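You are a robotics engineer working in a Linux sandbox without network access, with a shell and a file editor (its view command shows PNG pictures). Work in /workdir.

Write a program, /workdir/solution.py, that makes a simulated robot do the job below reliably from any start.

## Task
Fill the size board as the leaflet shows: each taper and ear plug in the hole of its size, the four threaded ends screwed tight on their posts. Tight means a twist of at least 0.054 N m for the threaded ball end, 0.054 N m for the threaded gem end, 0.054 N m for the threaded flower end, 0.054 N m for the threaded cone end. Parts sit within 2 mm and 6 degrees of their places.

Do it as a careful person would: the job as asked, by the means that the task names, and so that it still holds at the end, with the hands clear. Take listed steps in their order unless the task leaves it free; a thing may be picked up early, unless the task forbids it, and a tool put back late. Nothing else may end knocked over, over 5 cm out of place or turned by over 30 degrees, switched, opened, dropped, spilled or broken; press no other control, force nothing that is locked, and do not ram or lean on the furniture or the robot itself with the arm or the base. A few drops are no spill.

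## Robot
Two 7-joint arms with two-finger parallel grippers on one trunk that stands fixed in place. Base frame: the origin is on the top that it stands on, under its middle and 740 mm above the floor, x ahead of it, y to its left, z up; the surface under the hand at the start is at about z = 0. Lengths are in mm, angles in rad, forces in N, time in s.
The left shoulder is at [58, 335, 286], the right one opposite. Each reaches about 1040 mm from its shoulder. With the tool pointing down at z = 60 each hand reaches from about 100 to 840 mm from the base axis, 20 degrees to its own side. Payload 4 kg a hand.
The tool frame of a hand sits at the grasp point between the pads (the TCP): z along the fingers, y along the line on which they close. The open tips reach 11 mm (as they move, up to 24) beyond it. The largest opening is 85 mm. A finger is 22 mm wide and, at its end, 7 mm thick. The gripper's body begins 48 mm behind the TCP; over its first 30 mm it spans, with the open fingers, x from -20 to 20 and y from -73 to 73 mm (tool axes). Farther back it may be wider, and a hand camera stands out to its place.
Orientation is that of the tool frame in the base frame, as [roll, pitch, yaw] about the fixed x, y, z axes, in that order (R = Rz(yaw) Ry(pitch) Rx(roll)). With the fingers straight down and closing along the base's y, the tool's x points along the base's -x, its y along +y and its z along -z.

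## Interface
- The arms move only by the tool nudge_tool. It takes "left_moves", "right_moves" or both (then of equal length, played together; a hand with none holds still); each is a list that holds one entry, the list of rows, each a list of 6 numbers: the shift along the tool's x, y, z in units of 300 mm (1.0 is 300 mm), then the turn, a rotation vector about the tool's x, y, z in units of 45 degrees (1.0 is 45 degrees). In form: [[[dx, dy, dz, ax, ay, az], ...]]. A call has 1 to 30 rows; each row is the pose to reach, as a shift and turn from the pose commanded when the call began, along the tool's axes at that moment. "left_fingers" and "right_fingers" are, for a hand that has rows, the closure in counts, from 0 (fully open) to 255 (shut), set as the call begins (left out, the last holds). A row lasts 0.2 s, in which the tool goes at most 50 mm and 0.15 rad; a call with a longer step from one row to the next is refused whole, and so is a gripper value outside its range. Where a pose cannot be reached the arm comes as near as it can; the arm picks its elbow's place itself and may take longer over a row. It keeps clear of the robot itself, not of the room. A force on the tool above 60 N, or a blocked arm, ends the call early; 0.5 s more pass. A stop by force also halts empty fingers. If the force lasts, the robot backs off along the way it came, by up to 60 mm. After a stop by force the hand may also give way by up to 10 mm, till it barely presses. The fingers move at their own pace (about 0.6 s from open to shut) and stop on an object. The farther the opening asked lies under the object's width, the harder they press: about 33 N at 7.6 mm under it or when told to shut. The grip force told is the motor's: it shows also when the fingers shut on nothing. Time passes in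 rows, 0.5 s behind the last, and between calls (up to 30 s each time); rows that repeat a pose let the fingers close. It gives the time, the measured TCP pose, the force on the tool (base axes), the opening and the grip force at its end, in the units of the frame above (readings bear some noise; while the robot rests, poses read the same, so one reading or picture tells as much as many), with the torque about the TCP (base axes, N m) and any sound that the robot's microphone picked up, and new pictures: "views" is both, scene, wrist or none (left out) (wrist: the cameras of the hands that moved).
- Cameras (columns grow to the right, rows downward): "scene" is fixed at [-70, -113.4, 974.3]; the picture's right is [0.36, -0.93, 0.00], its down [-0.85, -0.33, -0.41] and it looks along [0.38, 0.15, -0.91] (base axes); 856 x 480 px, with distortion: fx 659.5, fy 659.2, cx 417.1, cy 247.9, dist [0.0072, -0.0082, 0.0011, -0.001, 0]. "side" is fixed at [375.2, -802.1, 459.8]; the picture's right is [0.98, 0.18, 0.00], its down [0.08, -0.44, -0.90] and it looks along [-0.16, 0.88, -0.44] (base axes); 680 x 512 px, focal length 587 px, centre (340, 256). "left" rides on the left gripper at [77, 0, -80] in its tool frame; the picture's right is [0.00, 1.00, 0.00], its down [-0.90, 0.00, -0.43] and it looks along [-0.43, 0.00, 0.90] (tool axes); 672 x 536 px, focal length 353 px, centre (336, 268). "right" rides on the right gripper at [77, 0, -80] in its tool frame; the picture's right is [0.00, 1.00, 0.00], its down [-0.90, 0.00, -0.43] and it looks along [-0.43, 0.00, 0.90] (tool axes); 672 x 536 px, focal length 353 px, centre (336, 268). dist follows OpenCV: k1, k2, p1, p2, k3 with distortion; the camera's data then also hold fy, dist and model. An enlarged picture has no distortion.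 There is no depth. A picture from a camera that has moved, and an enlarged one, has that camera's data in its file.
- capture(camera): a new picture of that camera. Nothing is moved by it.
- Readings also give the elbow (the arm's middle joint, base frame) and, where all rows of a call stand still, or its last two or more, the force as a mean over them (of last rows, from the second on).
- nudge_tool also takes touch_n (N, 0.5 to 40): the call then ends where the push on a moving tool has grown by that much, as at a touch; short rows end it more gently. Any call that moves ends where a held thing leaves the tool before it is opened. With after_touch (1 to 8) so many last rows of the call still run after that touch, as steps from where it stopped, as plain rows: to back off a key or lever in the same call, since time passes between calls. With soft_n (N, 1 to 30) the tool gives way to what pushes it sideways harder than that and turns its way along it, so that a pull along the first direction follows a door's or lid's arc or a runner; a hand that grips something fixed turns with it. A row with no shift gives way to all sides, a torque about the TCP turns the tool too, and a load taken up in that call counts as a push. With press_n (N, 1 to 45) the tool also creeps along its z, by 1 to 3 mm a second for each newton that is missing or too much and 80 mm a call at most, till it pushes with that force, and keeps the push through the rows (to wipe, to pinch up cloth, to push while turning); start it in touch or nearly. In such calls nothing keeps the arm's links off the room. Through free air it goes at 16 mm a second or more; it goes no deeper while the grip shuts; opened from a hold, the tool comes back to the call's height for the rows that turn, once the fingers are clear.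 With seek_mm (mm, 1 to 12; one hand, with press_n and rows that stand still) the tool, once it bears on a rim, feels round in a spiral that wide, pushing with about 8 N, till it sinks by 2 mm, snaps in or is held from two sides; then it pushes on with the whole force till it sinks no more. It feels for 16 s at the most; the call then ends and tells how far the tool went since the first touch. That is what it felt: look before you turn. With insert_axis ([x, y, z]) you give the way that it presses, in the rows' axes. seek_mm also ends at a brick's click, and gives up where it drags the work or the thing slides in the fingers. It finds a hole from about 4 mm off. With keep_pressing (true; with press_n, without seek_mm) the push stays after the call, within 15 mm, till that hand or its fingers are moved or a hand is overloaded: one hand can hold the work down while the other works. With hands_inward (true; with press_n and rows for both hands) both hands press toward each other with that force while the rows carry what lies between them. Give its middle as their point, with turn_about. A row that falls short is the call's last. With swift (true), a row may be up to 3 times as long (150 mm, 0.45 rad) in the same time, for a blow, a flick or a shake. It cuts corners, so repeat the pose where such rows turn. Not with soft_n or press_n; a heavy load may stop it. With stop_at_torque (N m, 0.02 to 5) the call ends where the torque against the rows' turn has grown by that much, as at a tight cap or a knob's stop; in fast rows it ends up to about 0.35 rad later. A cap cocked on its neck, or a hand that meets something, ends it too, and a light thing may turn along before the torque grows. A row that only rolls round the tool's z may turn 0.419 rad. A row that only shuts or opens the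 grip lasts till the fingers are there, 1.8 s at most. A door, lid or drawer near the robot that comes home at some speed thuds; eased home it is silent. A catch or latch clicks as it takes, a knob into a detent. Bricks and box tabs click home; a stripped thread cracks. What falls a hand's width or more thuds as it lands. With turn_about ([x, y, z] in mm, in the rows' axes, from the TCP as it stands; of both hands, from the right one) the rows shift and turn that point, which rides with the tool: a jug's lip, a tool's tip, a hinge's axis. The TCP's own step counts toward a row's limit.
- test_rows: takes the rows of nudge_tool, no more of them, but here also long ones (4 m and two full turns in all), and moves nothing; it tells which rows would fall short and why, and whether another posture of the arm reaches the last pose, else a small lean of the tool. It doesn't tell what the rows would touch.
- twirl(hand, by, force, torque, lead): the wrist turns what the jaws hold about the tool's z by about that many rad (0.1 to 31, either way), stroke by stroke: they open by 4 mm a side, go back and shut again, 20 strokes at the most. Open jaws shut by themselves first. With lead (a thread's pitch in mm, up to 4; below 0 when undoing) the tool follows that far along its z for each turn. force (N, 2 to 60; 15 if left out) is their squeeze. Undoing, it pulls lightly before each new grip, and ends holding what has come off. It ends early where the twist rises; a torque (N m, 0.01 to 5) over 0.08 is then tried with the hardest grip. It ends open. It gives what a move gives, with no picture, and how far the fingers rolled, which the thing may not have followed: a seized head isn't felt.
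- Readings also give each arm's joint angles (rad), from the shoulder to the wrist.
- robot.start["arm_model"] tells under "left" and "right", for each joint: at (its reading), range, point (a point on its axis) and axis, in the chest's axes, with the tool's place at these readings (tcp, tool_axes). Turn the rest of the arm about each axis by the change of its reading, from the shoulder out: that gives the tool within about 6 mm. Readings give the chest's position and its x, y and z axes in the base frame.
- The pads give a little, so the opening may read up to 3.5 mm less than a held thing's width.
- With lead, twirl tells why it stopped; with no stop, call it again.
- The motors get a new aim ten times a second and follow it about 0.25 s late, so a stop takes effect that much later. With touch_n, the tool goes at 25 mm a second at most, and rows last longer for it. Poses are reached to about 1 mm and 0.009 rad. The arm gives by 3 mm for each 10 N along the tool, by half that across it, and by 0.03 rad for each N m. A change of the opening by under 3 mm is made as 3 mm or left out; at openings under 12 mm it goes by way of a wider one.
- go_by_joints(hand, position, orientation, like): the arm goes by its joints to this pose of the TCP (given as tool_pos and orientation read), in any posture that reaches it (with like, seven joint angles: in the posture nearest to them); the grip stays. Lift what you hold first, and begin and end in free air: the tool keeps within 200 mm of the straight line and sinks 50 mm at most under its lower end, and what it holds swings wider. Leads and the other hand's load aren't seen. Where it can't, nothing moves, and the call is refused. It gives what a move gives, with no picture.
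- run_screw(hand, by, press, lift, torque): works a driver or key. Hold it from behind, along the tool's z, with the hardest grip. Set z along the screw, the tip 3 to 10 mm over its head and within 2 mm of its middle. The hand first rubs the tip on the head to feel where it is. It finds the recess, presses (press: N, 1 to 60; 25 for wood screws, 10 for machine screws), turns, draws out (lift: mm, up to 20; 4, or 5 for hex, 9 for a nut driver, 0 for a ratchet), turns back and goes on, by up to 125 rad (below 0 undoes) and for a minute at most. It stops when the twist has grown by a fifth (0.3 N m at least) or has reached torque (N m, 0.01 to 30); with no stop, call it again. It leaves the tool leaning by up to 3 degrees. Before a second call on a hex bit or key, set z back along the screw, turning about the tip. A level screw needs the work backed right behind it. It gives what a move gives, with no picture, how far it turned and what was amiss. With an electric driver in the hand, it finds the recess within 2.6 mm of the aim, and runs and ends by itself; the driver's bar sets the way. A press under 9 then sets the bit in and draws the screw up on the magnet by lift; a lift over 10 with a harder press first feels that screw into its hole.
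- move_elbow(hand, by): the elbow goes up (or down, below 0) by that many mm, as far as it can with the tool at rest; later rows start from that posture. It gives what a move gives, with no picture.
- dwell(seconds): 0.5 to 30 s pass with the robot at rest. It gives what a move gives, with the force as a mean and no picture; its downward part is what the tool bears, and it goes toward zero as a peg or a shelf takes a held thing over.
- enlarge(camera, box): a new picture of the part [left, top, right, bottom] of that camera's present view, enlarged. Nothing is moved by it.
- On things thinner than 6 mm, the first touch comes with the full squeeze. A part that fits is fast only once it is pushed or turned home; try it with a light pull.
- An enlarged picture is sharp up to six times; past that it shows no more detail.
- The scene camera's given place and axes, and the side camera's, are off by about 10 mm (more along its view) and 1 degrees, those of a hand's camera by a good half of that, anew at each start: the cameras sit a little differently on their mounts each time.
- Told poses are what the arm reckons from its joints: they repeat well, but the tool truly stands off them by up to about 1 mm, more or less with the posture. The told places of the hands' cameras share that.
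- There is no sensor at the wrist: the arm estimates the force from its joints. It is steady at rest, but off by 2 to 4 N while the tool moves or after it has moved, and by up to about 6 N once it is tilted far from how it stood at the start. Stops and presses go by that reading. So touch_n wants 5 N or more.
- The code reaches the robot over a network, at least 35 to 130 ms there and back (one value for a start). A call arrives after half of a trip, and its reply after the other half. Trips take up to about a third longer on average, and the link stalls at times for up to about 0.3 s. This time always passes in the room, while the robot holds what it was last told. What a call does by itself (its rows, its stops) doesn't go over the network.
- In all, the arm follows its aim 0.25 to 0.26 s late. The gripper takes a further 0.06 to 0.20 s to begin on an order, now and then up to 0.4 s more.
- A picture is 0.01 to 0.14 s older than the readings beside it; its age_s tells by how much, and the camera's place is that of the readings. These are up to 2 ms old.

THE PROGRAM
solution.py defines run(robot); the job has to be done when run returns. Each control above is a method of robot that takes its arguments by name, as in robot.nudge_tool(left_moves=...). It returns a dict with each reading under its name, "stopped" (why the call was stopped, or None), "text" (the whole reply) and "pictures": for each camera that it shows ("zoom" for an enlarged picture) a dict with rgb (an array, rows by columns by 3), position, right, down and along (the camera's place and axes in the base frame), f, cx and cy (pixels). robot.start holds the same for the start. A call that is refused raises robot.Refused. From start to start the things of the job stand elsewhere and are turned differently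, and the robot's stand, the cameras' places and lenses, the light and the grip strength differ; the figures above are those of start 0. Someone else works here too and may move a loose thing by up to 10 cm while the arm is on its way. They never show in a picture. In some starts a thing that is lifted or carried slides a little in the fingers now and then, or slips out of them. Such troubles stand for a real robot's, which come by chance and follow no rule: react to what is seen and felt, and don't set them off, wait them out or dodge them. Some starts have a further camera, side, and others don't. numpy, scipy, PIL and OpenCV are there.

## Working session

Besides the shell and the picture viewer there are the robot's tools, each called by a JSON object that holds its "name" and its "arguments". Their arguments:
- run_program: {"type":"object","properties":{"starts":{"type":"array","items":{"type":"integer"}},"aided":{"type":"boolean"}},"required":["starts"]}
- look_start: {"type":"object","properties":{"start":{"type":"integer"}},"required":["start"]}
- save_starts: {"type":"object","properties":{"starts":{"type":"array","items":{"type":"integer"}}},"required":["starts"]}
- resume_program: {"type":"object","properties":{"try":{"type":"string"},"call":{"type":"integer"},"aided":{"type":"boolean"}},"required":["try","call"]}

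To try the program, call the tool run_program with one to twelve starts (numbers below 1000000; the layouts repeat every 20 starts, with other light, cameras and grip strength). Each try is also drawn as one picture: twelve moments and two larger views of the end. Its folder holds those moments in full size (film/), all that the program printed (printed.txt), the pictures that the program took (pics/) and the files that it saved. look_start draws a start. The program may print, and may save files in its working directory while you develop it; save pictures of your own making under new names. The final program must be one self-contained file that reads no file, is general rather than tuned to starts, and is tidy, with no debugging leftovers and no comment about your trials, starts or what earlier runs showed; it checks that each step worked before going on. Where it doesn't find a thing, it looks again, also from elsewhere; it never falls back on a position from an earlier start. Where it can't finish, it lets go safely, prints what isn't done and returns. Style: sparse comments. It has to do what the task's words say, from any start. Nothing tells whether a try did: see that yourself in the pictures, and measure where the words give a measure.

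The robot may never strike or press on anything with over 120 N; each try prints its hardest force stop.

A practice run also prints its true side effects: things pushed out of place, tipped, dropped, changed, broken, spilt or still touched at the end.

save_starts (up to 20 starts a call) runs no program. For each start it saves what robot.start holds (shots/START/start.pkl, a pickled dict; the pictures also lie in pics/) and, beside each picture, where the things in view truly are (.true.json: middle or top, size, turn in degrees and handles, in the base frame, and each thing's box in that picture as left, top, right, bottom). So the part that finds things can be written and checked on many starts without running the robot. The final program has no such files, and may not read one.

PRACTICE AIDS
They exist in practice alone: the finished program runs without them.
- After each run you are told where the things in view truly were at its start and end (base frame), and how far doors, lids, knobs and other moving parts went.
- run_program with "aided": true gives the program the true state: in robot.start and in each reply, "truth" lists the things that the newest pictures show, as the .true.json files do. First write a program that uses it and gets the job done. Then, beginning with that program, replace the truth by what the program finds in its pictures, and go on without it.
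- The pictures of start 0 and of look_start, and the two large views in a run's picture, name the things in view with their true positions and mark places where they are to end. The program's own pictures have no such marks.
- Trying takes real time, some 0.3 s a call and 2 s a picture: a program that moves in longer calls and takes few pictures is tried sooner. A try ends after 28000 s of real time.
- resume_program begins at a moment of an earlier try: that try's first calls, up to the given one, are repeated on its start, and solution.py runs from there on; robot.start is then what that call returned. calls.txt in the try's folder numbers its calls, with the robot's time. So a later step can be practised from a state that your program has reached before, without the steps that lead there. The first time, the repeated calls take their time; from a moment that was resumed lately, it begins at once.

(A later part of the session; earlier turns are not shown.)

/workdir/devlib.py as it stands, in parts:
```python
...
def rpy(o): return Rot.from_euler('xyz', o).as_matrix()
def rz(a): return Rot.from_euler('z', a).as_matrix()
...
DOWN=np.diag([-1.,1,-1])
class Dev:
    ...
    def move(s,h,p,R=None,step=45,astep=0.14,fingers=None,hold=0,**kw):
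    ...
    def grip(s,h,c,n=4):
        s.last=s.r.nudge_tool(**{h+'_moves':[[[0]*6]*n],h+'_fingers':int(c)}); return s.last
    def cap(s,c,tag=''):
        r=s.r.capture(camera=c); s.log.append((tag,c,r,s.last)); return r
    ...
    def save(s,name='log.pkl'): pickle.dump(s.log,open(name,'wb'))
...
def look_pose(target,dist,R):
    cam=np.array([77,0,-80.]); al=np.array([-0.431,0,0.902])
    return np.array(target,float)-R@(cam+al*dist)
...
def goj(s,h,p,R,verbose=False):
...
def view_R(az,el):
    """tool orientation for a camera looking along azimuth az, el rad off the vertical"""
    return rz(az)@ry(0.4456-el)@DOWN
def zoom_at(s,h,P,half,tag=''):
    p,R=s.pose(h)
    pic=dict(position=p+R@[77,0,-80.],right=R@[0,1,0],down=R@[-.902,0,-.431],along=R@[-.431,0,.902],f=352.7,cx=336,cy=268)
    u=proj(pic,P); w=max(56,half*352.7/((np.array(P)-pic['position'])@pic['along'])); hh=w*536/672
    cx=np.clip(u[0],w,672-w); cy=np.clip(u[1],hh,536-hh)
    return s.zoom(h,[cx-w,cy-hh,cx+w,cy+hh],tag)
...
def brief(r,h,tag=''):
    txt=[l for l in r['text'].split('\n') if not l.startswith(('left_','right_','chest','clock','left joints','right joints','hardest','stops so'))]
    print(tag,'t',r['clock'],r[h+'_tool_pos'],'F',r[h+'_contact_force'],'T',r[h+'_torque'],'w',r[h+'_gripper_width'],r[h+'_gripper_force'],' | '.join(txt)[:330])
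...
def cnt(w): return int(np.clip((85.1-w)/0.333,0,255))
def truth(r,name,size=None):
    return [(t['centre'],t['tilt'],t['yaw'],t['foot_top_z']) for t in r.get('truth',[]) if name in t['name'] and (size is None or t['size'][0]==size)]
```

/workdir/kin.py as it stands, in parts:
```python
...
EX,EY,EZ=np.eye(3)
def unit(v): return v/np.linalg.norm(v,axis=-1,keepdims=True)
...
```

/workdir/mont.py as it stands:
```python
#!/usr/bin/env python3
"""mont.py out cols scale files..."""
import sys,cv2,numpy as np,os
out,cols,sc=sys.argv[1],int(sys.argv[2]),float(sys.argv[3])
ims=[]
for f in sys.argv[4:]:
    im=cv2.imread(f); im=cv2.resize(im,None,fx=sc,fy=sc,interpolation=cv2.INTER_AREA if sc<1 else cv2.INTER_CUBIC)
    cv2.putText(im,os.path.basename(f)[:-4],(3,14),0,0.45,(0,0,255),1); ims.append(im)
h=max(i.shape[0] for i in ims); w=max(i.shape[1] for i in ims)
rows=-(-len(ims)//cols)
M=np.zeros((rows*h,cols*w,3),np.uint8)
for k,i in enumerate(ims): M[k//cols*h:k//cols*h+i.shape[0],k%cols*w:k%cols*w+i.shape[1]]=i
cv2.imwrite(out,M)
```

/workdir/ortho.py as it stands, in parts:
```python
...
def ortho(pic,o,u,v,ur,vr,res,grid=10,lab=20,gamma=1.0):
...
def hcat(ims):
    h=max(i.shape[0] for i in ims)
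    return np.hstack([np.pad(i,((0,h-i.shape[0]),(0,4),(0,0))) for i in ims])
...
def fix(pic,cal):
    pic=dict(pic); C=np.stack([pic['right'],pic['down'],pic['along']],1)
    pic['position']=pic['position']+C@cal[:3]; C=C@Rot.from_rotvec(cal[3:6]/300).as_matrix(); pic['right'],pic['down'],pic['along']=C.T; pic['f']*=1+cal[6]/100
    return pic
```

```bash
cd /workdir; head -32 runs/005_start0/printed.txt | cut -c1-150; ./mont.py tmp/m.png 4 0.6 $(ls runs/005_start0/pics/*zoom.png | head -8)
```

```text
goj left [306 375 150] err [-0.2 -0.2  0.2] rot 0.004 dq [ 0.    0.01 -0.01 -0.    0.01  0.01 -0.01] dt 3.0 None
  fine [0.8 0.  0.1] [ 0.0036 -0.002   0.0006]
  fine [-0.2  0.8  0.3] [-0.0056  0.004  -0.0004]
  fine [ 0.1 -0.3  0.2] [-0.0016 -0.005  -0.0006]
grip t 12.9 [306.1, 374.7, 48.5] F [0.1, -0.4, -0.6] T [0.02, 0.0, 0.14] w 20.0 33.1 
lift t 14.9 [306.1, 374.2, 149.9] F [-0.2, -1.4, -1.4] T [0.38, -0.11, 0.06] w 20.0 32.4 
  fine [ 0.5 -0.6  0.4] [ 0.0086 -0.003   0.0006]
  fine [-0.6  0.1  0.3] [-0.0016  0.002  -0.0006]
  fine [ 0.1  0.4 -0.9] [-0.0016  0.002  -0.0006]
STOPPED stopped in row 4 (left hand): the force on the tool changed by as much as was asked; the commanded pose now lies on the row's line, as far alo
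down t 24.3 [306.0, -65.2, 76.3] F [-0.1, -0.2, 1.5] T [0.2, 0.0, 0.15] w 20.0 32.8 stopped in row 4 (left hand): the force on the tool changed by as 
press t 26.5 [306.1, -64.5, 63.6] F [1.8, 3.1, 3.4] T [-0.04, 0.07, 0.1] w 20.0 32.6 
open t 28.1 [305.9, -65.5, 63.1] F [1.0, -0.2, 0.6] T [0.02, 0.15, 0.12] w 32.3 0.0 
[([306.0, -64.0, 53.0], 0, -106.0, [14.0, 92.0])]
goj left [380 380 330] err [0.2 0.5 0. ] rot 0.002 dq [ 0.01  0.02 -0.02 -0.    0.02  0.02 -0.03] dt 5.3 None
goj right [ 416 -243  150] err [0.1 0.2 0.1] rot 0.004 dq [-0. -0. -0.  0.  0. -0. -0.] dt 2.6 None
  fine [-0.3 -0.1  0. ] [-0.0004  0.002   0.0036]
  fine [ 0.6  0.2 -0.1] [ 0.0006  0.002  -0.0056]
  fine [-0.4 -0.5  0.8] [ 0.0036 -0.007   0.0036]
grip t 48.0 [415.6, -243.4, 35.3] F [-1.3, 1.0, 2.7] T [-0.27, -0.18, -0.02] w 15.7 32.4 
lift t 50.2 [416.2, -242.6, 150.1] F [0.1, 0.3, 1.0] T [-0.08, 0.0, 0.07] w 15.7 32.7 
  fine [-0.25  0.55  0.1 ] [0.0016 0.     0.0036]
  fine [ 0.35 -0.55  0.3 ] [ 0.0016 -0.     -0.0056]
  fine [0.15 0.45 0.2 ] [-0.0066 -0.004   0.0036]
STOPPED stopped in row 4 (right hand): the force on the tool changed by as much as was asked; the commanded pose now lies on the row's line, as far al
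down t 59.6 [258.8, 60.8, 55.0] F [-0.6, -0.1, 2.5] T [0.03, -0.05, 0.02] w 15.7 32.6 stopped in row 4 (right hand): the force on the tool changed by 
press t 61.8 [259.2, 61.9, 50.9] F [1.3, 2.1, 1.7] T [-0.01, 0.05, 0.06] w 15.7 32.7 
open t 63.6 [258.4, 60.8, 50.7] F [0.7, -0.7, 1.4] T [0.06, 0.18, 0.02] w 28.0 0.1 
[([259.0, 62.0, 24.0], 0, 40.0, [14.0, 34.0])]
goj right [133 -35 150] err [0.2 0.1 0.3] rot 0.004 dq [-0.   -0.    0.   -0.   -0.    0.    0.01] dt 2.0 None
  fine [ 0.2 -0.1  0.7] [0.0066 0.     0.0036]
  fine [-0.3  0.1 -0.5] [ 0.0006 -0.001  -0.0036]
```

View /workdir/tmp/m.png

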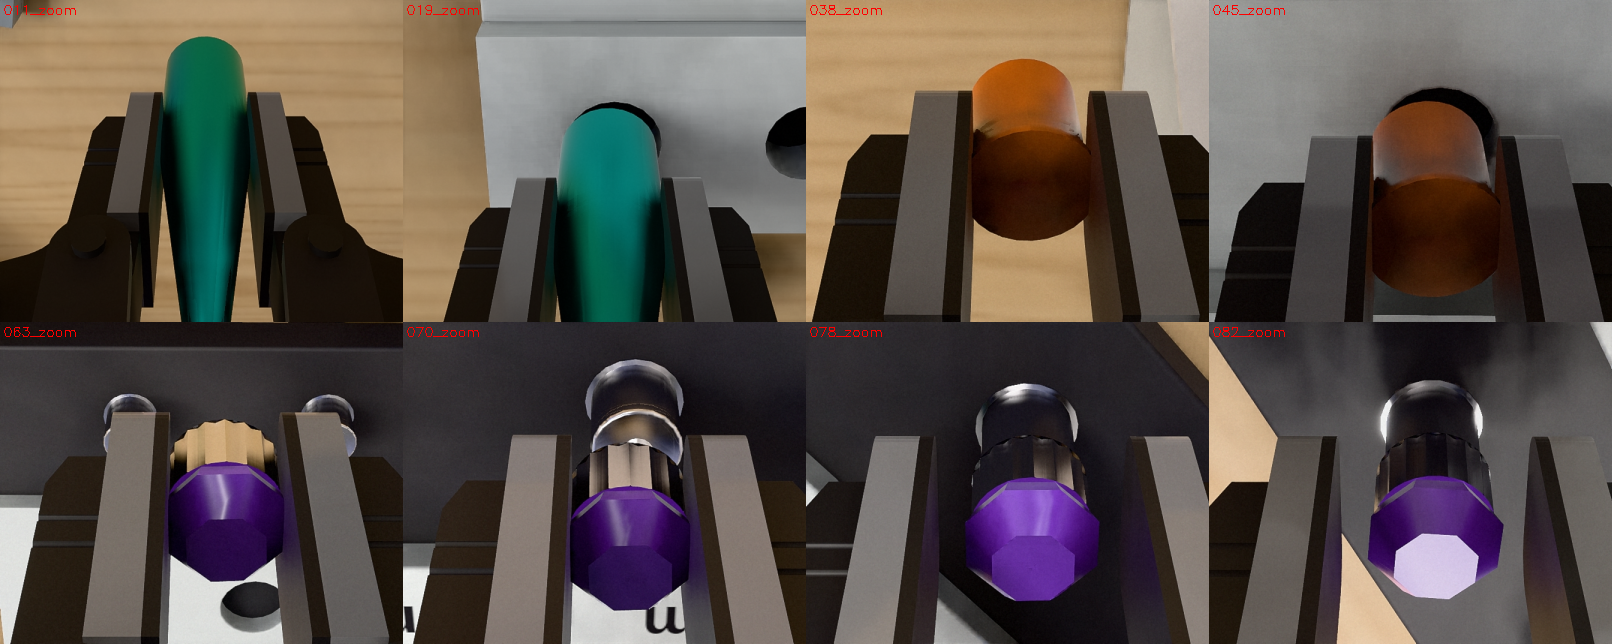

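```bash
cd /workdir
python3 - <<'EOF'
import pickle,cv2,numpy as np
from devlib import *
np.set_printoptions(precision=2,suppress=True,linewidth=160)
for run in ('004','005'):
  for tag,c,r,last in pickle.load(open(f'runs/{run}_start0/log.pkl','rb')):
    if c=='scene': continue
    pic=r['pictures']['zoom']; p=np.array(last[c+'_tool_pos']); R=rpy(last[c+'_orientation'])
    C=np.stack([pic['right'],pic['down'],pic['along']],1); C0=np.array([[0,1,0],[-.9025,0,-.4307],[-.4307,0,.9025]]).T
    print(tag,c,R.T@(pic['position']-p),1000*Rot.from_matrix(R.T@C@C0.T).as_rotvec(),'base',pic['position']-p-R@[77,0,-80],np.array(last[c+'_joint angles']))
EOF
```

```text
board right [ 77.37  -0.62 -79.76] [2.37 0.77 0.7 ] base [-0.44 -0.62 -0.05] [ 0.26  0.92 -0.92  1.58  0.34  1.18  1.95]
board right [ 77.36  -0.67 -79.77] [ 0.61 -0.54 -0.25] base [-0.42 -0.67 -0.05] [ 0.27  0.74 -0.9   1.47  0.18  1.39  2.  ]
board right [ 77.61  -0.75 -79.79] [ 2.74 -0.94 -0.25] base [-0.65 -0.75  0.08] [ 0.28  0.64 -0.95  1.22  0.1   1.71  1.97]
board right [ 77.3   -0.62 -79.8 ] [ 1.47 -0.18 -0.78] base [-0.3  -0.62 -0.2 ] [ 0.49  0.63 -0.86  1.93  0.62  0.87  1.46]
board right [ 77.5   -0.51 -79.99] [ 2.59  0.35 -0.33] base [-0.5  -0.51 -0.01] [ 0.47  0.39 -1.01  1.81  0.37  1.14  1.54]
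board right [ 77.87  -0.48 -80.11] [ 1.45  1.24 -0.37] base [-0.36 -0.93  0.11] [ 0.42  0.6  -0.96  1.95  0.62  0.92  2.14]
board right [ 77.64   0.5  -80.41] [-0.89  2.43 -0.01] base [-0.54 -0.6   0.41] [ 0.26  0.78 -1.25  1.94  0.85  1.08  2.75]
board right [ 77.69   0.64 -80.05] [ 0.71  1.72 -0.16] base [-0.68 -0.64  0.05] [-0.    0.76 -1.67  1.9   0.77  1.4   2.77]
board right [ 77.09   0.74 -79.88] [-0.31  1.45  0.06] base [-0.54 -0.51 -0.11] [ 0.32  0.68 -1.06  1.91  0.71  0.99 -2.65]
board right [ 76.33   0.73 -80.18] [-1.81  1.17 -0.26] base [-0.76 -0.63  0.19] [ 0.39  0.65 -0.95  1.86  0.63  0.96 -1.76]
board right [ 76.62   0.79 -79.85] [-0.99  1.16  0.55] base [-0.49 -0.73 -0.15] [ 0.3   0.52 -0.93  1.64  0.43  1.21 -1.47]
board right [ 77.55   0.56 -79.69] [ 1.32  2.15 -1.02] base [-0.6  -0.59 -0.05] [ 1.35  0.78  0.29  1.39 -0.04  1.41 -2.72]
post right [ 77.33   0.73 -80.21] [-0.85  2.46 -0.61] base [-0.59 -0.58 -0.05] [-0.79  0.78 -1.29  2.53  0.13  0.29 -1.76]
plug18 right [ 76.69   1.   -79.87] [-1.28  1.19  0.85] base [-0.64 -0.83  0.13] [-0.28  0.97 -0.85  2.23  0.13  0.76 -0.99]
flower right [ 76.94   0.83 -79.95] [-1.34  2.84  0.55] base [-0.38 -0.74  0.01] [-0.4   0.9  -0.5   1.83  0.06  1.24 -0.5 ]
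plug12 right [ 76.49   0.63 -79.67] [-1.36  2.11  0.34] base [-0.69 -0.53  0.13] [-0.24  0.86 -0.59  2.02  0.09  1.1  -0.58]
ball right [ 76.76   0.86 -79.77] [0.52 2.68 1.52] base [-0.53 -0.76 -0.01] [-0.41  0.72 -0.41  1.7   0.08  1.53 -0.28]
cone right [ 77.82  -0.81 -79.84] [ 0.37 -1.21 -1.3 ] base [-0.76 -0.81 -0.36] [ 0.79  0.56 -0.39  1.95  0.72  0.67  1.46]
taper20 left [ 75.67   0.01 -79.65] [-2.66  1.59  0.67] base [-1.34 -0.04  0.27] [-1.    0.74 -0.72  1.61  0.1   1.54  0.24]
tapers left [ 76.34  -0.95 -80.01] [-1.64 -0.47  0.01] base [-1.   -0.37  0.46] [-0.92  0.58 -0.22  2.19 -0.46  1.01 -0.41]
taper left [ 77.76   0.02 -80.24] [ 2.59 -0.7   1.07] base [-0.76  0.02  0.25] [-1.2   0.36 -1.25  2.31  0.5   0.78  2.74]
taper over left [ 77.56  -0.27 -80.24] [ 1.6  -0.57 -0.08] base [-0.56 -0.27  0.25] [ 0.54  0.8  -0.77  1.74  0.69  0.9   1.53]
plug right [ 77.56  -0.61 -79.84] [1.53 0.01 0.47] base [-0.56 -0.61 -0.15] [-0.46  0.56 -0.99  1.98  0.58  0.93  2.3 ]
plug over right [ 77.68  -0.55 -80.41] [ 2.4   0.89 -0.13] base [-0.68 -0.55  0.41] [ 0.63  0.79 -0.73  1.84  0.73  0.81  1.39]
gem right [ 77.82  -0.7  -79.79] [ 2.08 -1.   -0.54] base [-0.82 -0.7  -0.21] [ 0.53  0.42 -1.03  2.16  0.49  0.82  1.28]
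gem over right [ 77.74  -0.67 -80.06] [1.39 0.34 0.92] base [-0.74 -0.67  0.05] [ 0.7   0.73 -0.76  1.98  0.76  0.73  1.21]
gem tw right [ 77.55  -0.05 -80.05] [ 0.97 -0.02  0.02] base [-0.31 -0.46  0.06] [ 1.7   0.7   0.72  2.01 -0.71  0.71 -2.79]
gem tw right [ 76.05  -0.18 -79.94] [-1.03  0.67 -1.16] base [-0.59 -0.76 -0.05] [ 1.06  0.62 -0.21  1.98  0.21  0.57 -0.3 ]
gem tw right [ 76.1    0.07 -80.17] [-1.52 -1.32 -0.11] base [-0.45 -0.78  0.18] [ 1.08  0.62 -0.17  1.99  0.17  0.56 -0.39]
```

```bash
cd /workdir
cat > solution.py <<'EOF'
import sys,os,time
sys.path.insert(0,'/workdir')
from devlib import *
def run(robot):
    d=Dev(robot)
    park={'left':[380,380,330],'right':[400,-380,330]}
    def show(h,tag,half=22,zoff=20,yaw=0):
        o='left' if h=='right' else 'right'; sg=1 if h=='right' else -1
        P=np.array([300,-sg*60,200.]); R=rz(np.pi/2*sg+yaw)@DOWN
        d.goj(h,P,R); V=view_R(-sg*np.pi/2,np.pi/2-0.12); c=P-[0,0,zoff]
        d.goj(o,look_pose(c,220,V),V); d.last=robot.dwell(seconds=0.5); d.zoom_at(o,c,half,tag); print(tag,d.last[h+'_gripper_width'])
        d.goj(o,park[o],DOWN)
    def standup(h,c,head,tilt,H,r0,alpha,lean,spot,az,name):
        a=np.array([np.sin(tilt)*np.cos(head),np.sin(tilt)*np.sin(head),np.cos(tilt)]); foot=np.array(c)-a*H/2
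        y=unit(np.cross(EZ,a)); n=np.cross(a,y); th=tilt-alpha
        z=-(np.cos(th)*a+np.sin(th)*n); x=np.sin(th)*a-np.cos(th)*n; R=np.stack([x,np.cross(z,x),z],1)
        v=np.cos(lean)*a+np.sin(lean)*n; rim=foot-r0*n
        tip=np.linalg.solve(np.array([EZ,v,y]),[11*abs(x[2])+1.5,11*abs(x@v)+1.5+rim@v,foot@y])
        p=tip-24.3*z; print('tip a,n',(tip-foot)@a,(tip-foot)@n)
        d.grip(h,cnt(28)); d.goj(h,p+[0,0,120],R); d.move(h,p+[0,0,20],R,step=20); d.move(h,p,R,step=5,hold=1)
        brief(d.grip(h,255,6),h,'grip'); d.move(h,p+[0,0,120],R,step=15); d.zoom_at(h,p+[0,0,120]+20*z,25,name)
        Q=Rot.align_vectors([EZ,[np.cos(az),np.sin(az),0]],[v,np.cross(v,y)*np.sign(np.cross(v,y)@z)])[0].as_matrix()
        R2=Q@R; p2=np.array([*spot,0])+Q@(p-rim)
        d.goj(h,p2+[0,0,120],R2); d.move(h,p2+[0,0,12],R2,step=15); brief(d.move(h,p2+[0,0,-3],R2,step=1,touch_n=5),h,'touch'); print('planned',p2)
        d.zoom_at(h,[*spot,10],25,name)
        d.grip(h,cnt(30),5); d.zoom_at(h,[*spot,10],25,name); d.move(h,p2+[0,0,120],R2,step=10)
        t=truth(d.cap('scene'),name); print(t); return t[0][0]
    def pick(h,xy,ztip,w,R=DOWN):
        d.goj(h,[*xy,150],R); d.grip(h,cnt(w+12))
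        d.move(h,[*xy,ztip+24.3],R,step=15,hold=1)
        brief(d.grip(h,255,6),h,'grip'); d.move(h,[*xy,150],R,step=15)
    def screw(h,y,ztip,name):
        T=np.array([200.2,y]); d.goj(h,[*T,150],DOWN); d.move(h,[*T,ztip+24.3+35],DOWN,step=15,hold=1); d.zoom_at(h,[*T,40],25,name)
        brief(d.move(h,[*T,ztip+24.3+26],DOWN,step=1,touch_n=6),h,'down')
        d.last=robot.nudge_tool(**{h+'_moves':[[[0]*6]*3]},press_n=8,seek_mm=3); brief(d.last,h,'seek'); print(truth(d.cap('scene'),name))
        for k in range(4):
            d.last=r=robot.twirl(hand=h,by=25,force=20,torque=0.07,lead=0.7); brief(r,h,'twirl')
            if 'torque asked' in r['text']: break
        print(truth(d.cap('scene'),name)); d.move(h,[*T,170],None,step=15)
    d.goj('left',park['left'],DOWN)
    h='right'
    c=standup(h,[266,-377,7.3],np.radians(164),np.radians(88),22,6.7,np.radians(30),np.radians(8),[380,-330],np.radians(200),'ball')
    pick(h,c[:2],5,15); show(h,'ball',zoff=18); screw(h,94.6,5,'ball')
    c=standup(h,[367,23,5.5],np.radians(114),np.radians(115),22,6.7,np.radians(42),np.radians(20),[380,-330],np.radians(200),'cone')
    pick(h,c[:2],1.5,14); show(h,'cone',zoff=15); screw(h,-55.4,1.5,'cone')
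    pick(h,[133,-35],1.5,15); show(h,'gem',zoff=18); screw(h,44.6,1.5,'gem')
    d.goj(h,park[h],DOWN)
    h='left'
    pick(h,[229,-252],11,19); show(h,'flower',zoff=18); screw(h,-5.4,2,'flower')
    pick(h,[259,260],40,12); show(h,'taper12',half=55,zoff=28)
    d.save()
EOF
```

```text
(no output)
```

{"name": "run_program", "arguments": {"starts": [0], "aided": true}}

```text
start 0: the program ran to its end; ended at 739 s after 130 calls; force stops 1, the hardest at 60 N; side effects: oak table stock3 was pushed out of place; sb taper12 is still touched; picture: runs/006_start0/film.png
truly, at the start (base frame, mm): stretching taper middle [259.0, 260.0, 37.0], turned -101.0 degrees; stone ear plug middle [155.0, -213.0, 19.0], turned -93.0 degrees; stretching taper middle [311.0, 273.0, 38.0], turned -101.0 degrees; stone ear plug middle [416.0, -243.0, 10.0], turned 41.0 degrees; stretching taper middle [251.0, 216.0, 40.0], turned -101.0 degrees; stone ear plug middle [95.0, -123.0, 10.0], turned 100.0 degrees; stretching taper middle [293.0, 185.0, 41.0], turned -101.0 degrees; stone ear plug middle [94.0, 23.0, 10.0], turned -87.0 degrees; stretching taper middle [306.0, 375.0, 39.0], turned -107.0 degrees; stone ear plug middle [360.0, -39.0, 10.0], turned -171.0 degrees; threaded ball end middle [266.0, -377.0, 7.0], turned -106.0 degrees; threaded gem end middle [133.0, -35.0, 8.0], turned -20.0 degrees; threaded flower end middle [229.0, -252.0, 16.0], turned 164.0 degrees; threaded cone end middle [367.0, 23.0, 6.0], turned 89.0 degrees; pompom keyring middle [599.0, -310.0, 309.0], turned -94.0 degrees; pompom keyring middle [599.0, -400.0, 309.0], turned -89.0 degrees
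truly, at the end (base frame, mm): stretching taper middle [301.0, 62.0, 164.0], turned 169.0 degrees; stone ear plug middle [155.0, -213.0, 19.0], turned -93.0 degrees; stretching taper middle [311.0, 273.0, 38.0], turned -101.0 degrees; stone ear plug middle [414.0, -312.0, 8.0], turned -50.0 degrees; stretching taper middle [251.0, 216.0, 40.0], turned -101.0 degrees; stone ear plug middle [95.0, -123.0, 10.0], turned 100.0 degrees; stretching taper middle [293.0, 185.0, 41.0], turned -101.0 degrees; stone ear plug middle [94.0, 23.0, 10.0], turned -87.0 degrees; stretching taper middle [306.0, 375.0, 39.0], turned -107.0 degrees; stone ear plug middle [360.0, -39.0, 10.0], turned -171.0 degrees; threaded ball end middle [266.0, -377.0, 7.0], turned -106.0 degrees; threaded gem end middle [200.0, 45.0, 34.0], turned -8.0 degrees; threaded flower end middle [199.0, -5.0, 33.0], turned 164.0 degrees; threaded cone end middle [159.0, -19.0, 7.0], turned 103.0 degrees; size board middle [254.0, 20.0, 14.0], turned -90.0 degrees; pompom keyring middle [599.0, -400.0, 309.0], turned -89.0 degrees
 the torque asked for
[([200.0, 45.0, 34.0], 0, -8.0, [26.0, 42.0])]
goj right [ 400 -380  330] err [ 0.1 -0.1 -0.2] rot 0.002 dq [-0. -0. -0.  0.  0.  0. -0.] dt 8.5 None
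goj left [ 229 -252  150] err [-0.2 -0.5  0.1] rot 0.007 dq [-0.    0.01 -0.01 -0.01  0.01  0.01 -0.01] dt 6.7 None
grip t 547.2 [229.3, -251.5, 34.7] F [-0.2, -1.9, 0.2] T [0.36, 0.14, 0.19] w 18.4 33.1 
goj left [300.  60. 200.] err [ 0.  -0.4  0. ] rot 0.004 dq [ 0.03 -0.01  0.04  0.   -0.02 -0.01  0.02] dt 12.8 None
goj right [300. -50. 230.] err [ 0.  -0.2 -0.5] rot 0.006 dq [-0.04 -0.02 -0.06  0.   -0.   -0.04 -0.01] dt 7.4 None
flower 18.4
goj right [ 400 -380  330] err [0.  0.4 0. ] rot 0.005 dq [ 0.01 -0.01  0.    0.    0.01 -0.01 -0.01] dt 7.6 None
goj left [200.  -5. 150.] err [0.  0.  0.1] rot 0.003 dq [-0.02  0.01 -0.03  0.    0.02  0.   -0.02] dt 13.1 None
STOPPED stopped in row 9 (left hand): the force on the tool changed by as much as was asked; the commanded pose now lies on the row's line, as far along as the tool got
down t 595.8 [199.7, -5.4, 55.9] F [-0.1, -2.2, 1.9] T [0.36, -0.03, 0.15] w 18.4 32.4 stopped in row 9 (left hand): the force on the tool changed by as much as was asked; the commanded pose now lies on the row's line, as far along as the tool got
seek t 603.7 [199.0, -5.1, 53.3] F [0.4, -2.1, 2.4] T [0.36, 0.12, 0.19] w 18.4 33.2 the left tool went since the first touch: [-0.6, 0.0, -2.6] | stopped in row 3 (left hand): it sank and bears again, or is held from two sides; the commanded pose is now the measured one
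[([200.0, -6.0, 35.0], 0, 165.0, [28.0, 43.0])]
twirl t 663.3 [199.8, -4.8, 51.8] F [-2.6, -0.8, 2.3] T [0.19, -0.41, 0.1] w 28.0 0.1 fingers rolled: 14.486 | strokes: 6
twirl t 700.1 [200.1, -5.2, 51.0] F [-1.0, -2.4, 1.7] T [0.26, -0.08, 0.09] w 27.2 0.1 fingers rolled: 4.398 | strokes: 4 | stopped: the twist at the wrist rose to the torque asked for
[([199.0, -5.0, 33.0], 0, 164.0, [26.0, 40.0])]
goj left [259 260 150] err [-0.2 -0.1 -0.2] rot 0.006 dq [ 0.06 -0.01  0.07  0.   -0.02  0.    0.02] dt 6.4 None
grip t 717.0 [261.0, 259.1, 72.2] F [1.0, -0.5, 1.9] T [0.12, 0.04, 0.2] w 8.0 32.9 
goj left [300.  60. 200.] err [ 0.8  0.3 -0.2] rot 0.002 dq [ 0.01  0.03 -0.03  0.    0.02  0.03 -0.02] dt 4.2 None
goj right [300. -50. 220.] err [-0.4 -0.1 -0. ] rot 0.002 dq [-0.02 -0.02 -0.04  0.   -0.   -0.03 -0.  ] dt 7.7 None
taper12 8.0
goj right [ 400 -380  330] err [0.1 0.2 0.2] rot 0.005 dq [ 0.01 -0.    0.01  0.    0.   -0.    0.  ] dt 7.7 None
```

```bash
cd /workdir; grep -v "^goj.*None$" runs/006_start0/printed.txt | sed 's/; the commanded pose.*//; s/T \[[^]]*\]//' | grep -v "^STOPPED.*as much as" | cut -c1-220 | head -42; ./mont.py tmp/m.png 5 0.5 $(ls runs/006_start0/pics/*zoom.png)
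```

```text
tip a,n 9.115357081859667 -0.23436968237101338
no ik right [ 256.12333931 -374.16791312  148.04441731]
grip t 15.7 [335.5, -336.9, 143.2] F [-1.2, -0.4, 1.7]  w 0.0 26.5 
goj right [ 402. -322.  146.] err [  3.  -35.5  -8. ] rot 0.45 dq [-0.25 -0.17 -0.22  0.32  0.19 -0.33 -0.33] dt 3.5 stopped (right hand): the arm was blocked
STOPPED stopped in row 2 (right hand): the arm was blocked
STOPPED stopped in row 16 (right hand): the arm was blocked
touch t 24.8 [413.5, -343.4, 133.0] F [-2.2, -1.6, 1.2]  w 0.0 26.4 the right forearm leant on something, up to 45 N | stopped in row 16 (right hand): the arm was blocked
planned [ 402.31673628 -321.87737227   25.54622779]
STOPPED stopped in row 2 (right hand): the arm was blocked
[([266.0, -377.0, 7.0], 88, -106.0, [-2.0, 17.0])]
grip t 37.4 [268.1, -377.1, 70.8] F [-0.3, -1.0, 2.6]  w 0.0 27.1 
ball 0.0
down t 67.5 [200.4, 94.7, 55.7] F [-0.1, -1.3, 2.3]  w 0.0 26.1 
seek t 84.7 [200.6, 95.5, 55.8] F [-2.5, -0.7, 8.6]  w 0.0 26.4 the right tool went since the first touch: [0.2, 0.8, 0.0]
[([266.0, -377.0, 7.0], 88, -106.0, [-2.0, 17.0])]
twirl t 86.8 [201.2, 94.8, 55.7] F [-0.2, -0.9, 0.1]  w 0.0 26.6 fingers rolled: 0.0 | strokes: 0 | stopped: the jaws are shut, and hold nothing
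twirl t 88.9 [201.2, 94.7, 55.7] F [-0.3, -1.0, 0.0]  w 0.0 26.2 fingers rolled: 0.0 | strokes: 0 | stopped: the jaws are shut, and hold nothing
twirl t 91.0 [201.2, 94.7, 55.7] F [-0.3, -0.8, 0.0]  w 0.0 26.3 fingers rolled: 0.0 | strokes: 0 | stopped: the jaws are shut, and hold nothing
twirl t 93.1 [201.2, 94.7, 55.7] F [-0.3, -0.9, 0.0]  w 0.0 26.7 fingers rolled: 0.0 | strokes: 0 | stopped: the jaws are shut, and hold nothing
[([266.0, -377.0, 7.0], 88, -106.0, [-2.0, 17.0])]
tip a,n 7.714533742601367 2.1757935432570297
grip t 105.7 [360.4, 41.1, 35.2] F [-5.1, 4.1, 19.9]  w 0.0 26.1 
goj right [ 404. -321.  145.] err [-13.4  55.8  -3.2] rot 0.761 dq [ 0.16 -0.02 -0.13  0.05  0.11 -0.04  0.52] dt 8.7 stopped (right hand): the arm was blocked (forearm on something outside)
STOPPED stopped in row 4 (right hand): the arm was blocked (hand on something outside)
STOPPED stopped in row 18 (right hand): the arm was blocked (hand on something outside)
touch t 122.1 [401.5, -266.9, 113.9] F [-1.6, -2.9, 3.4]  w 0.0 26.3 the right forearm leant on something, up to 46 N | stopped in row 18 (right hand): the arm was blocked (hand on something outside)
planned [ 403.59458664 -321.41227277   24.90909567]
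STOPPED stopped in row 3 (right hand): the arm was blocked (forearm on something outside)
[([363.0, 24.0, 5.0], 115, 130.0, [-7.0, 18.0])]
grip t 145.9 [362.8, 23.8, 25.2] F [-0.6, -0.6, 2.4]  w 15.7 32.5 
cone 15.7
down t 195.0 [200.8, -54.8, 56.4] F [-0.8, -0.4, 2.1]  w 13.6 32.4 stopped in row 9 (right hand): the force on the tool changed by as much as was asked
seek t 212.6 [213.1, -56.2, 47.5] F [-0.4, -0.6, 1.7]  w 13.6 32.7 the right tool went since the first touch: [12.6, -1.5, -8.6] | stopped in row 3 (right hand): it sank and bears again, or is held from two sides
[([214.0, -56.0, 29.0], 112, 98.0, [17.0, 42.0])]
twirl t 244.4 [200.8, -53.1, 52.9] F [-0.9, -0.6, 2.4]  w 3.5 29.2 fingers rolled: 4.904 | strokes: 3 | stopped: the grip shut on nothing
twirl t 309.5 [200.2, -55.1, 52.2] F [0.1, -0.7, 0.7]  w 12.8 0.0 fingers rolled: 6.807 | strokes: 7
twirl t 354.4 [201.0, -54.2, 55.7] F [-0.3, -0.7, 1.3]  w 0.0 27.1 stopped: the force on the tool passed its limit at 60 N (the readings are from after the stop)
twirl t 356.5 [201.1, -54.3, 55.7] F [-0.4, -0.6, 1.5]  w 0.0 26.4 fingers rolled: 0.0 | strokes: 0 | stopped: the jaws are shut, and hold nothing
[([159.0, -19.0, 7.0], 90, 103.0, [-2.0, 15.0])]
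grip t 380.8 [132.8, -34.9, 25.5] F [-0.1, -1.4, 2.8]  w 14.7 32.6 
gem 14.7
down t 427.7 [200.1, 45.2, 56.0] F [-0.7, -1.5, 3.8]  w 14.4 32.4 stopped in row 8 (right hand): the force on the tool changed by as much as was asked
```

View /workdir/tmp/m.png

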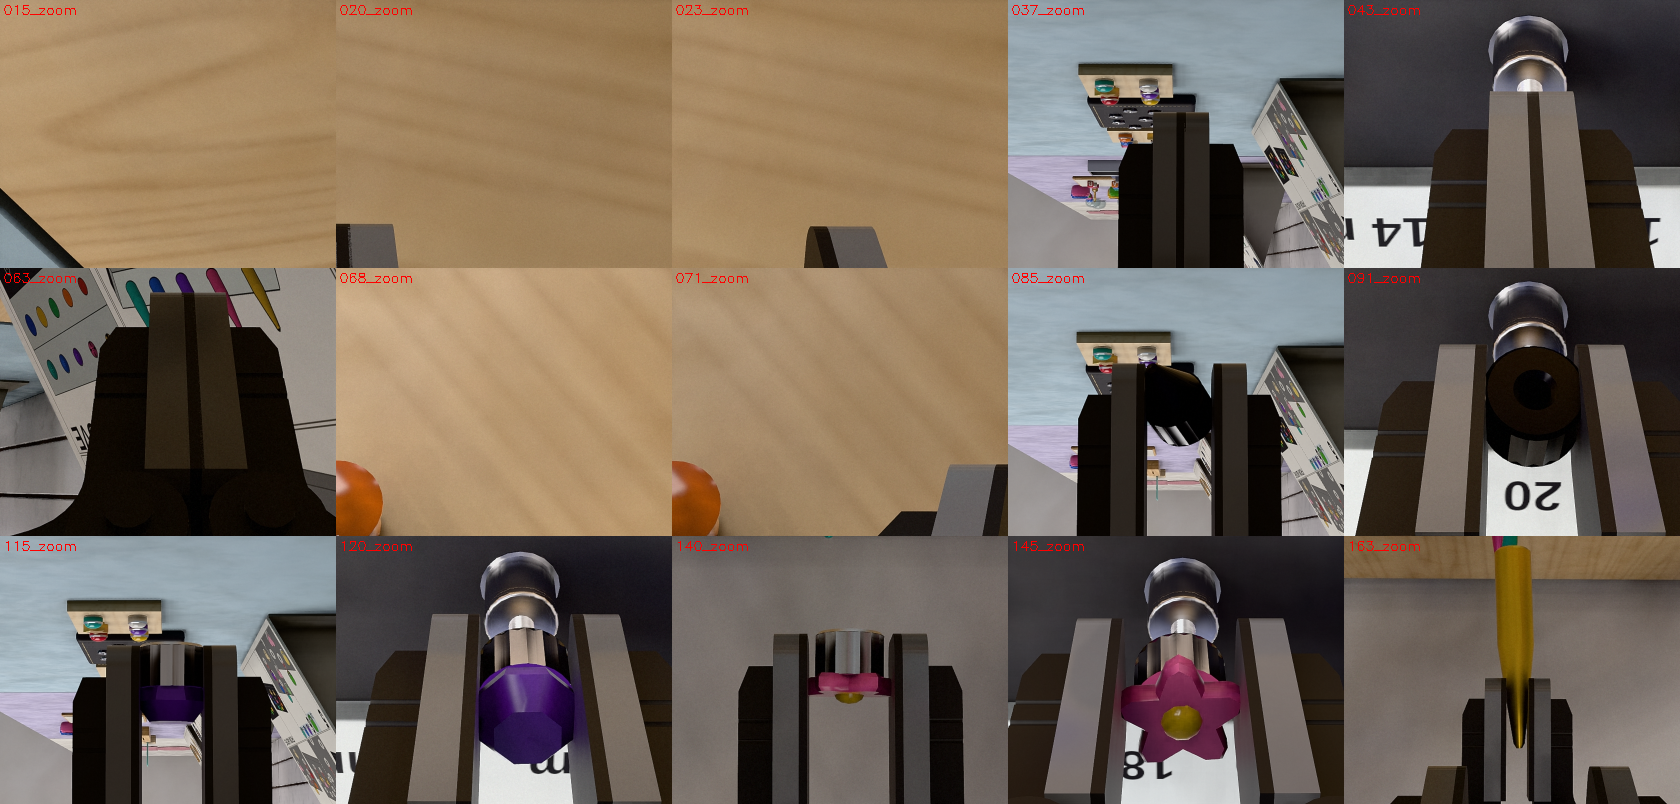

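```bash
cd /workdir; python3 - <<'EOF'
import pickle,cv2,numpy as np
from ortho import *
from devlib import *
c,Hh=pickle.load(open('tmp/cal0.pkl','rb'))
L=pickle.load(open('runs/006_start0/log.pkl','rb'))
out=[]
for tag,cam,r,last in L:
    if cam=='scene': continue
    o='left' if cam=='right' else 'right'
    p=np.array(last[o+'_tool_pos']); R=rpy(last[o+'_orientation']); pic=r['pictures']['zoom']
    if abs(p[2]-200)<3 and abs(p[0]-300)<3 and tag in('gem','taper12','flower'):
        if cam=='right': pic=fix(pic,c['right'])
        if tag=='taper12': out.append(ortho(pic,p,R[:,1],R[:,2],(-12,12),(-2,72),8.5,grid=2,lab=4,gamma=0.5))
        elif tag=='gem': out.append(ortho(pic,p,R[:,1],R[:,2],(-14,14),(0,32),15,grid=2,lab=4,gamma=0.5))
L=pickle.load(open('runs/002_start0/log.pkl','rb')); pic=fix(L[3][2]['pictures']['zoom'],c['right'])
h=np.radians(162); a=np.array([np.cos(h),np.sin(h),0]); out.append(ortho(pic,[266,-378,7.3],np.cross(a,EZ),-a,(-12,12),(-16,16),15,grid=2,lab=4,gamma=0.8))
L={l[0]:l[2]['pictures']['zoom'] for l in pickle.load(open('runs/004_start0/log.pkl','rb')) if l[0]!='board'}
pic=fix(L['cone'],c['right']); h=np.radians(114); a=np.array([np.cos(h)*.906,np.sin(h)*.906,-.423]); u=unit(np.cross(a,np.array([367,22,6])-pic['position'])); out.append(ortho(pic,[366.5,22,5.5],u,-a,(-12,12),(-16,16),15,grid=2,lab=4,gamma=0.5))
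pic=L['tapers']; P=np.array([293,185,4.]); a=unit((P-pic['position'])*[1,1,0]); out.append(ortho(pic,P,np.cross(a,EZ),-EZ,(-20,20),(-84,-8),8.5,grid=2,lab=4,gamma=0.7))
cv2.imwrite('tmp/m.png',hcat(out))
EOF
```

```text
(no output)
```

View /workdir/tmp/m.png

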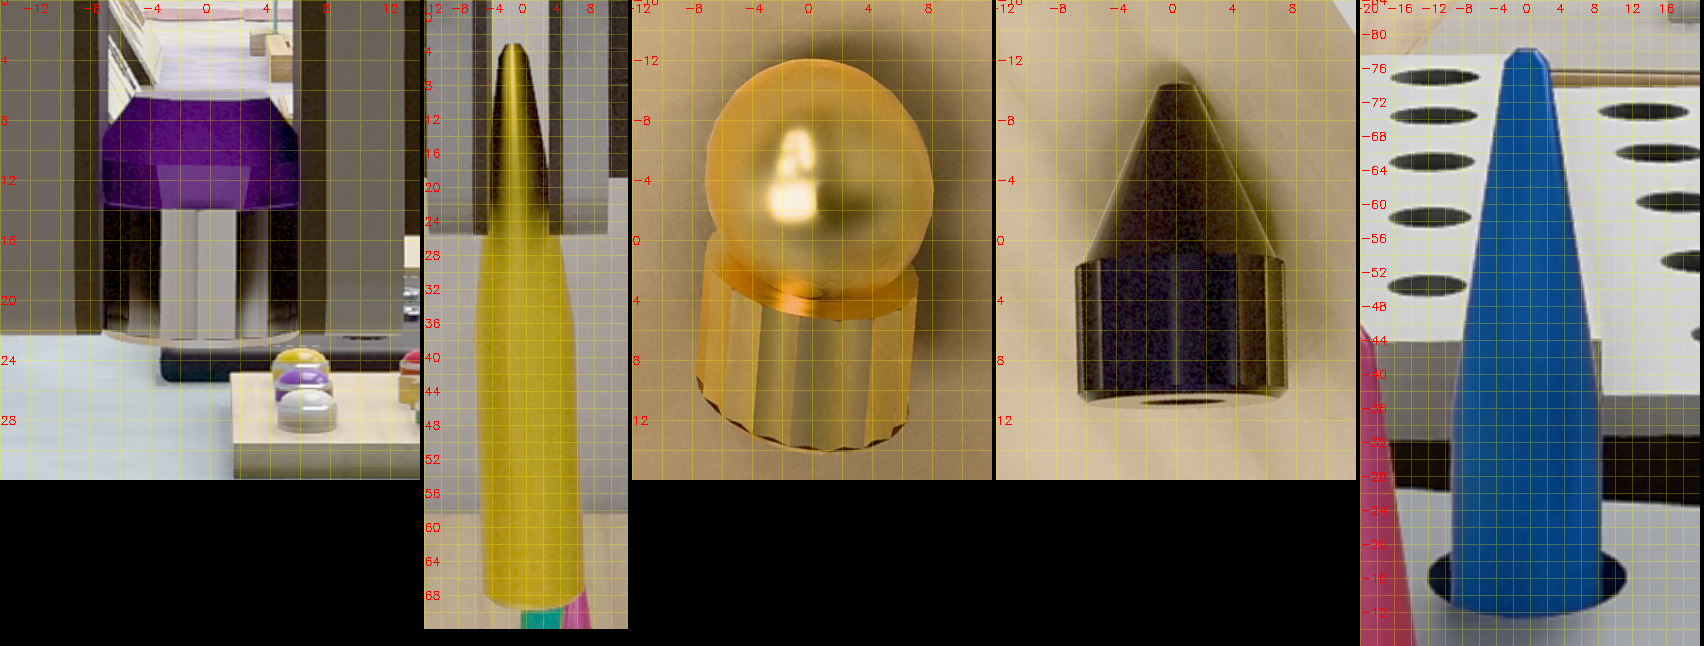

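```bash
cd /workdir
python3 - <<'EOF'
import pickle,cv2,numpy as np
from ortho import *
from devlib import *
S=lambda i,c:pickle.load(open(f'shots/{i}/start.pkl','rb'))['pictures'][c]
out=[ortho(S(8,'scene'),[0,0,0],EX,-EZ,(-120,130),(-330,30),1.7,grid=20,lab=40,gamma=0.6),ortho(S(6,'scene'),[0,0,0],EX,-EZ,(-120,130),(-330,30),1.7,grid=20,lab=40,gamma=0.6),
ortho(S(12,'scene'),[0,0,85],EY,-EX,(-80,80),(-120,130),2.4,grid=20,lab=40,gamma=0.6),ortho(S(6,'scene'),[60,-330,0],[.86,.51,0],-EZ,(-100,100),(-380,30),1.5,grid=20,lab=40,gamma=0.9)]
c,Hh=pickle.load(open('tmp/cal0.pkl','rb'))
pic=fix([l for l in pickle.load(open('runs/003_start0/log.pkl','rb')) if l[0]=='mast'][0][2]['pictures']['zoom'],c['right'])
out.append(ortho(pic,[0,0,0],EY,-EZ,(-80,80),(-230,30),2.3,grid=20,lab=40,gamma=0.6))
cv2.imwrite('tmp/m.png',hcat(out))
import json,glob
for i in range(20):
    ks=set()
    for f in glob.glob(f'shots/{i}/pics/*.true.json'):
        for t in json.load(open(f))['things']:
            if 'keyring' in t['name'] or 'tassel' in t['name']: ks.add((int(t['centre'][0]),int(t['centre'][1])))
    s=pickle.load(open(f'shots/{i}/start.pkl','rb'))
    print(i,sorted(ks),s['left_elbow'],s['right_elbow'])
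EOF
grep -o "'name': '\(felt\|taper rack\)[^}]*" runs/002_start0/printed.txt | sort -u | head -3
```

```text
0 [(599, -400), (599, -310)] [187.0, 378.1, 684.0] [238.1, -475.0, 638.9]
1 [(649, -590), (649, -410)] [202.1, 341.1, 682.2] [284.8, -239.0, 629.0]
2 [(649, -450), (649, -360)] [142.0, 299.9, 698.0] [221.2, -255.0, 667.0]
3 [(649, -360), (649, 300)] [199.0, 350.0, 683.0] [253.2, -431.0, 646.0]
4 [(649, -500), (649, -410)] [311.2, 219.0, 605.1] [315.0, -295.9, 619.1]
5 [(649, -260), (649, 400)] [206.9, 447.5, 662.0] [180.0, -364.0, 688.2]
6 [(649, 200), (649, 290)] [293.0, 273.0, 632.0] [227.0, -510.2, 628.0]
7 [(599, 400), (599, 490)] [210.8, 434.0, 665.1] [144.9, -290.1, 696.0]
8 [(649, 400)] [202.0, 565.0, 604.9] [236.1, -298.0, 666.9]
9 [(599, -310), (599, 350)] [157.0, 345.9, 695.1] [208.1, -347.0, 678.8]
10 [(649, -350), (649, -260)] [157.9, 337.7, 695.0] [198.0, -349.0, 683.1]
11 [] [173.0, 236.9, 680.0] [172.8, -506.1, 651.0]
12 [(649, 300)] [169.9, 347.1, 691.9] [251.0, -455.0, 639.0]
13 [(649, 400), (649, 490)] [292.0, 538.0, 569.0] [142.0, -298.0, 697.0]
14 [(649, -360)] [243.0, 269.1, 660.1] [257.9, -509.9, 611.0]
15 [(649, 400), (649, 490)] [158.0, 328.1, 694.9] [244.9, -264.0, 658.0]
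16 [(599, -210), (599, 450)] [203.1, 557.0, 609.9] [242.0, -279.0, 662.0]
17 [(649, -500)] [307.0, 184.0, 594.0] [203.0, -317.1, 681.0]
18 [(649, 400), (649, 490)] [155.0, 329.1, 696.0] [167.0, -213.0, 675.9]
19 [(649, -360)] [219.0, 306.3, 675.0] [242.9, -430.2, 652.0]
```

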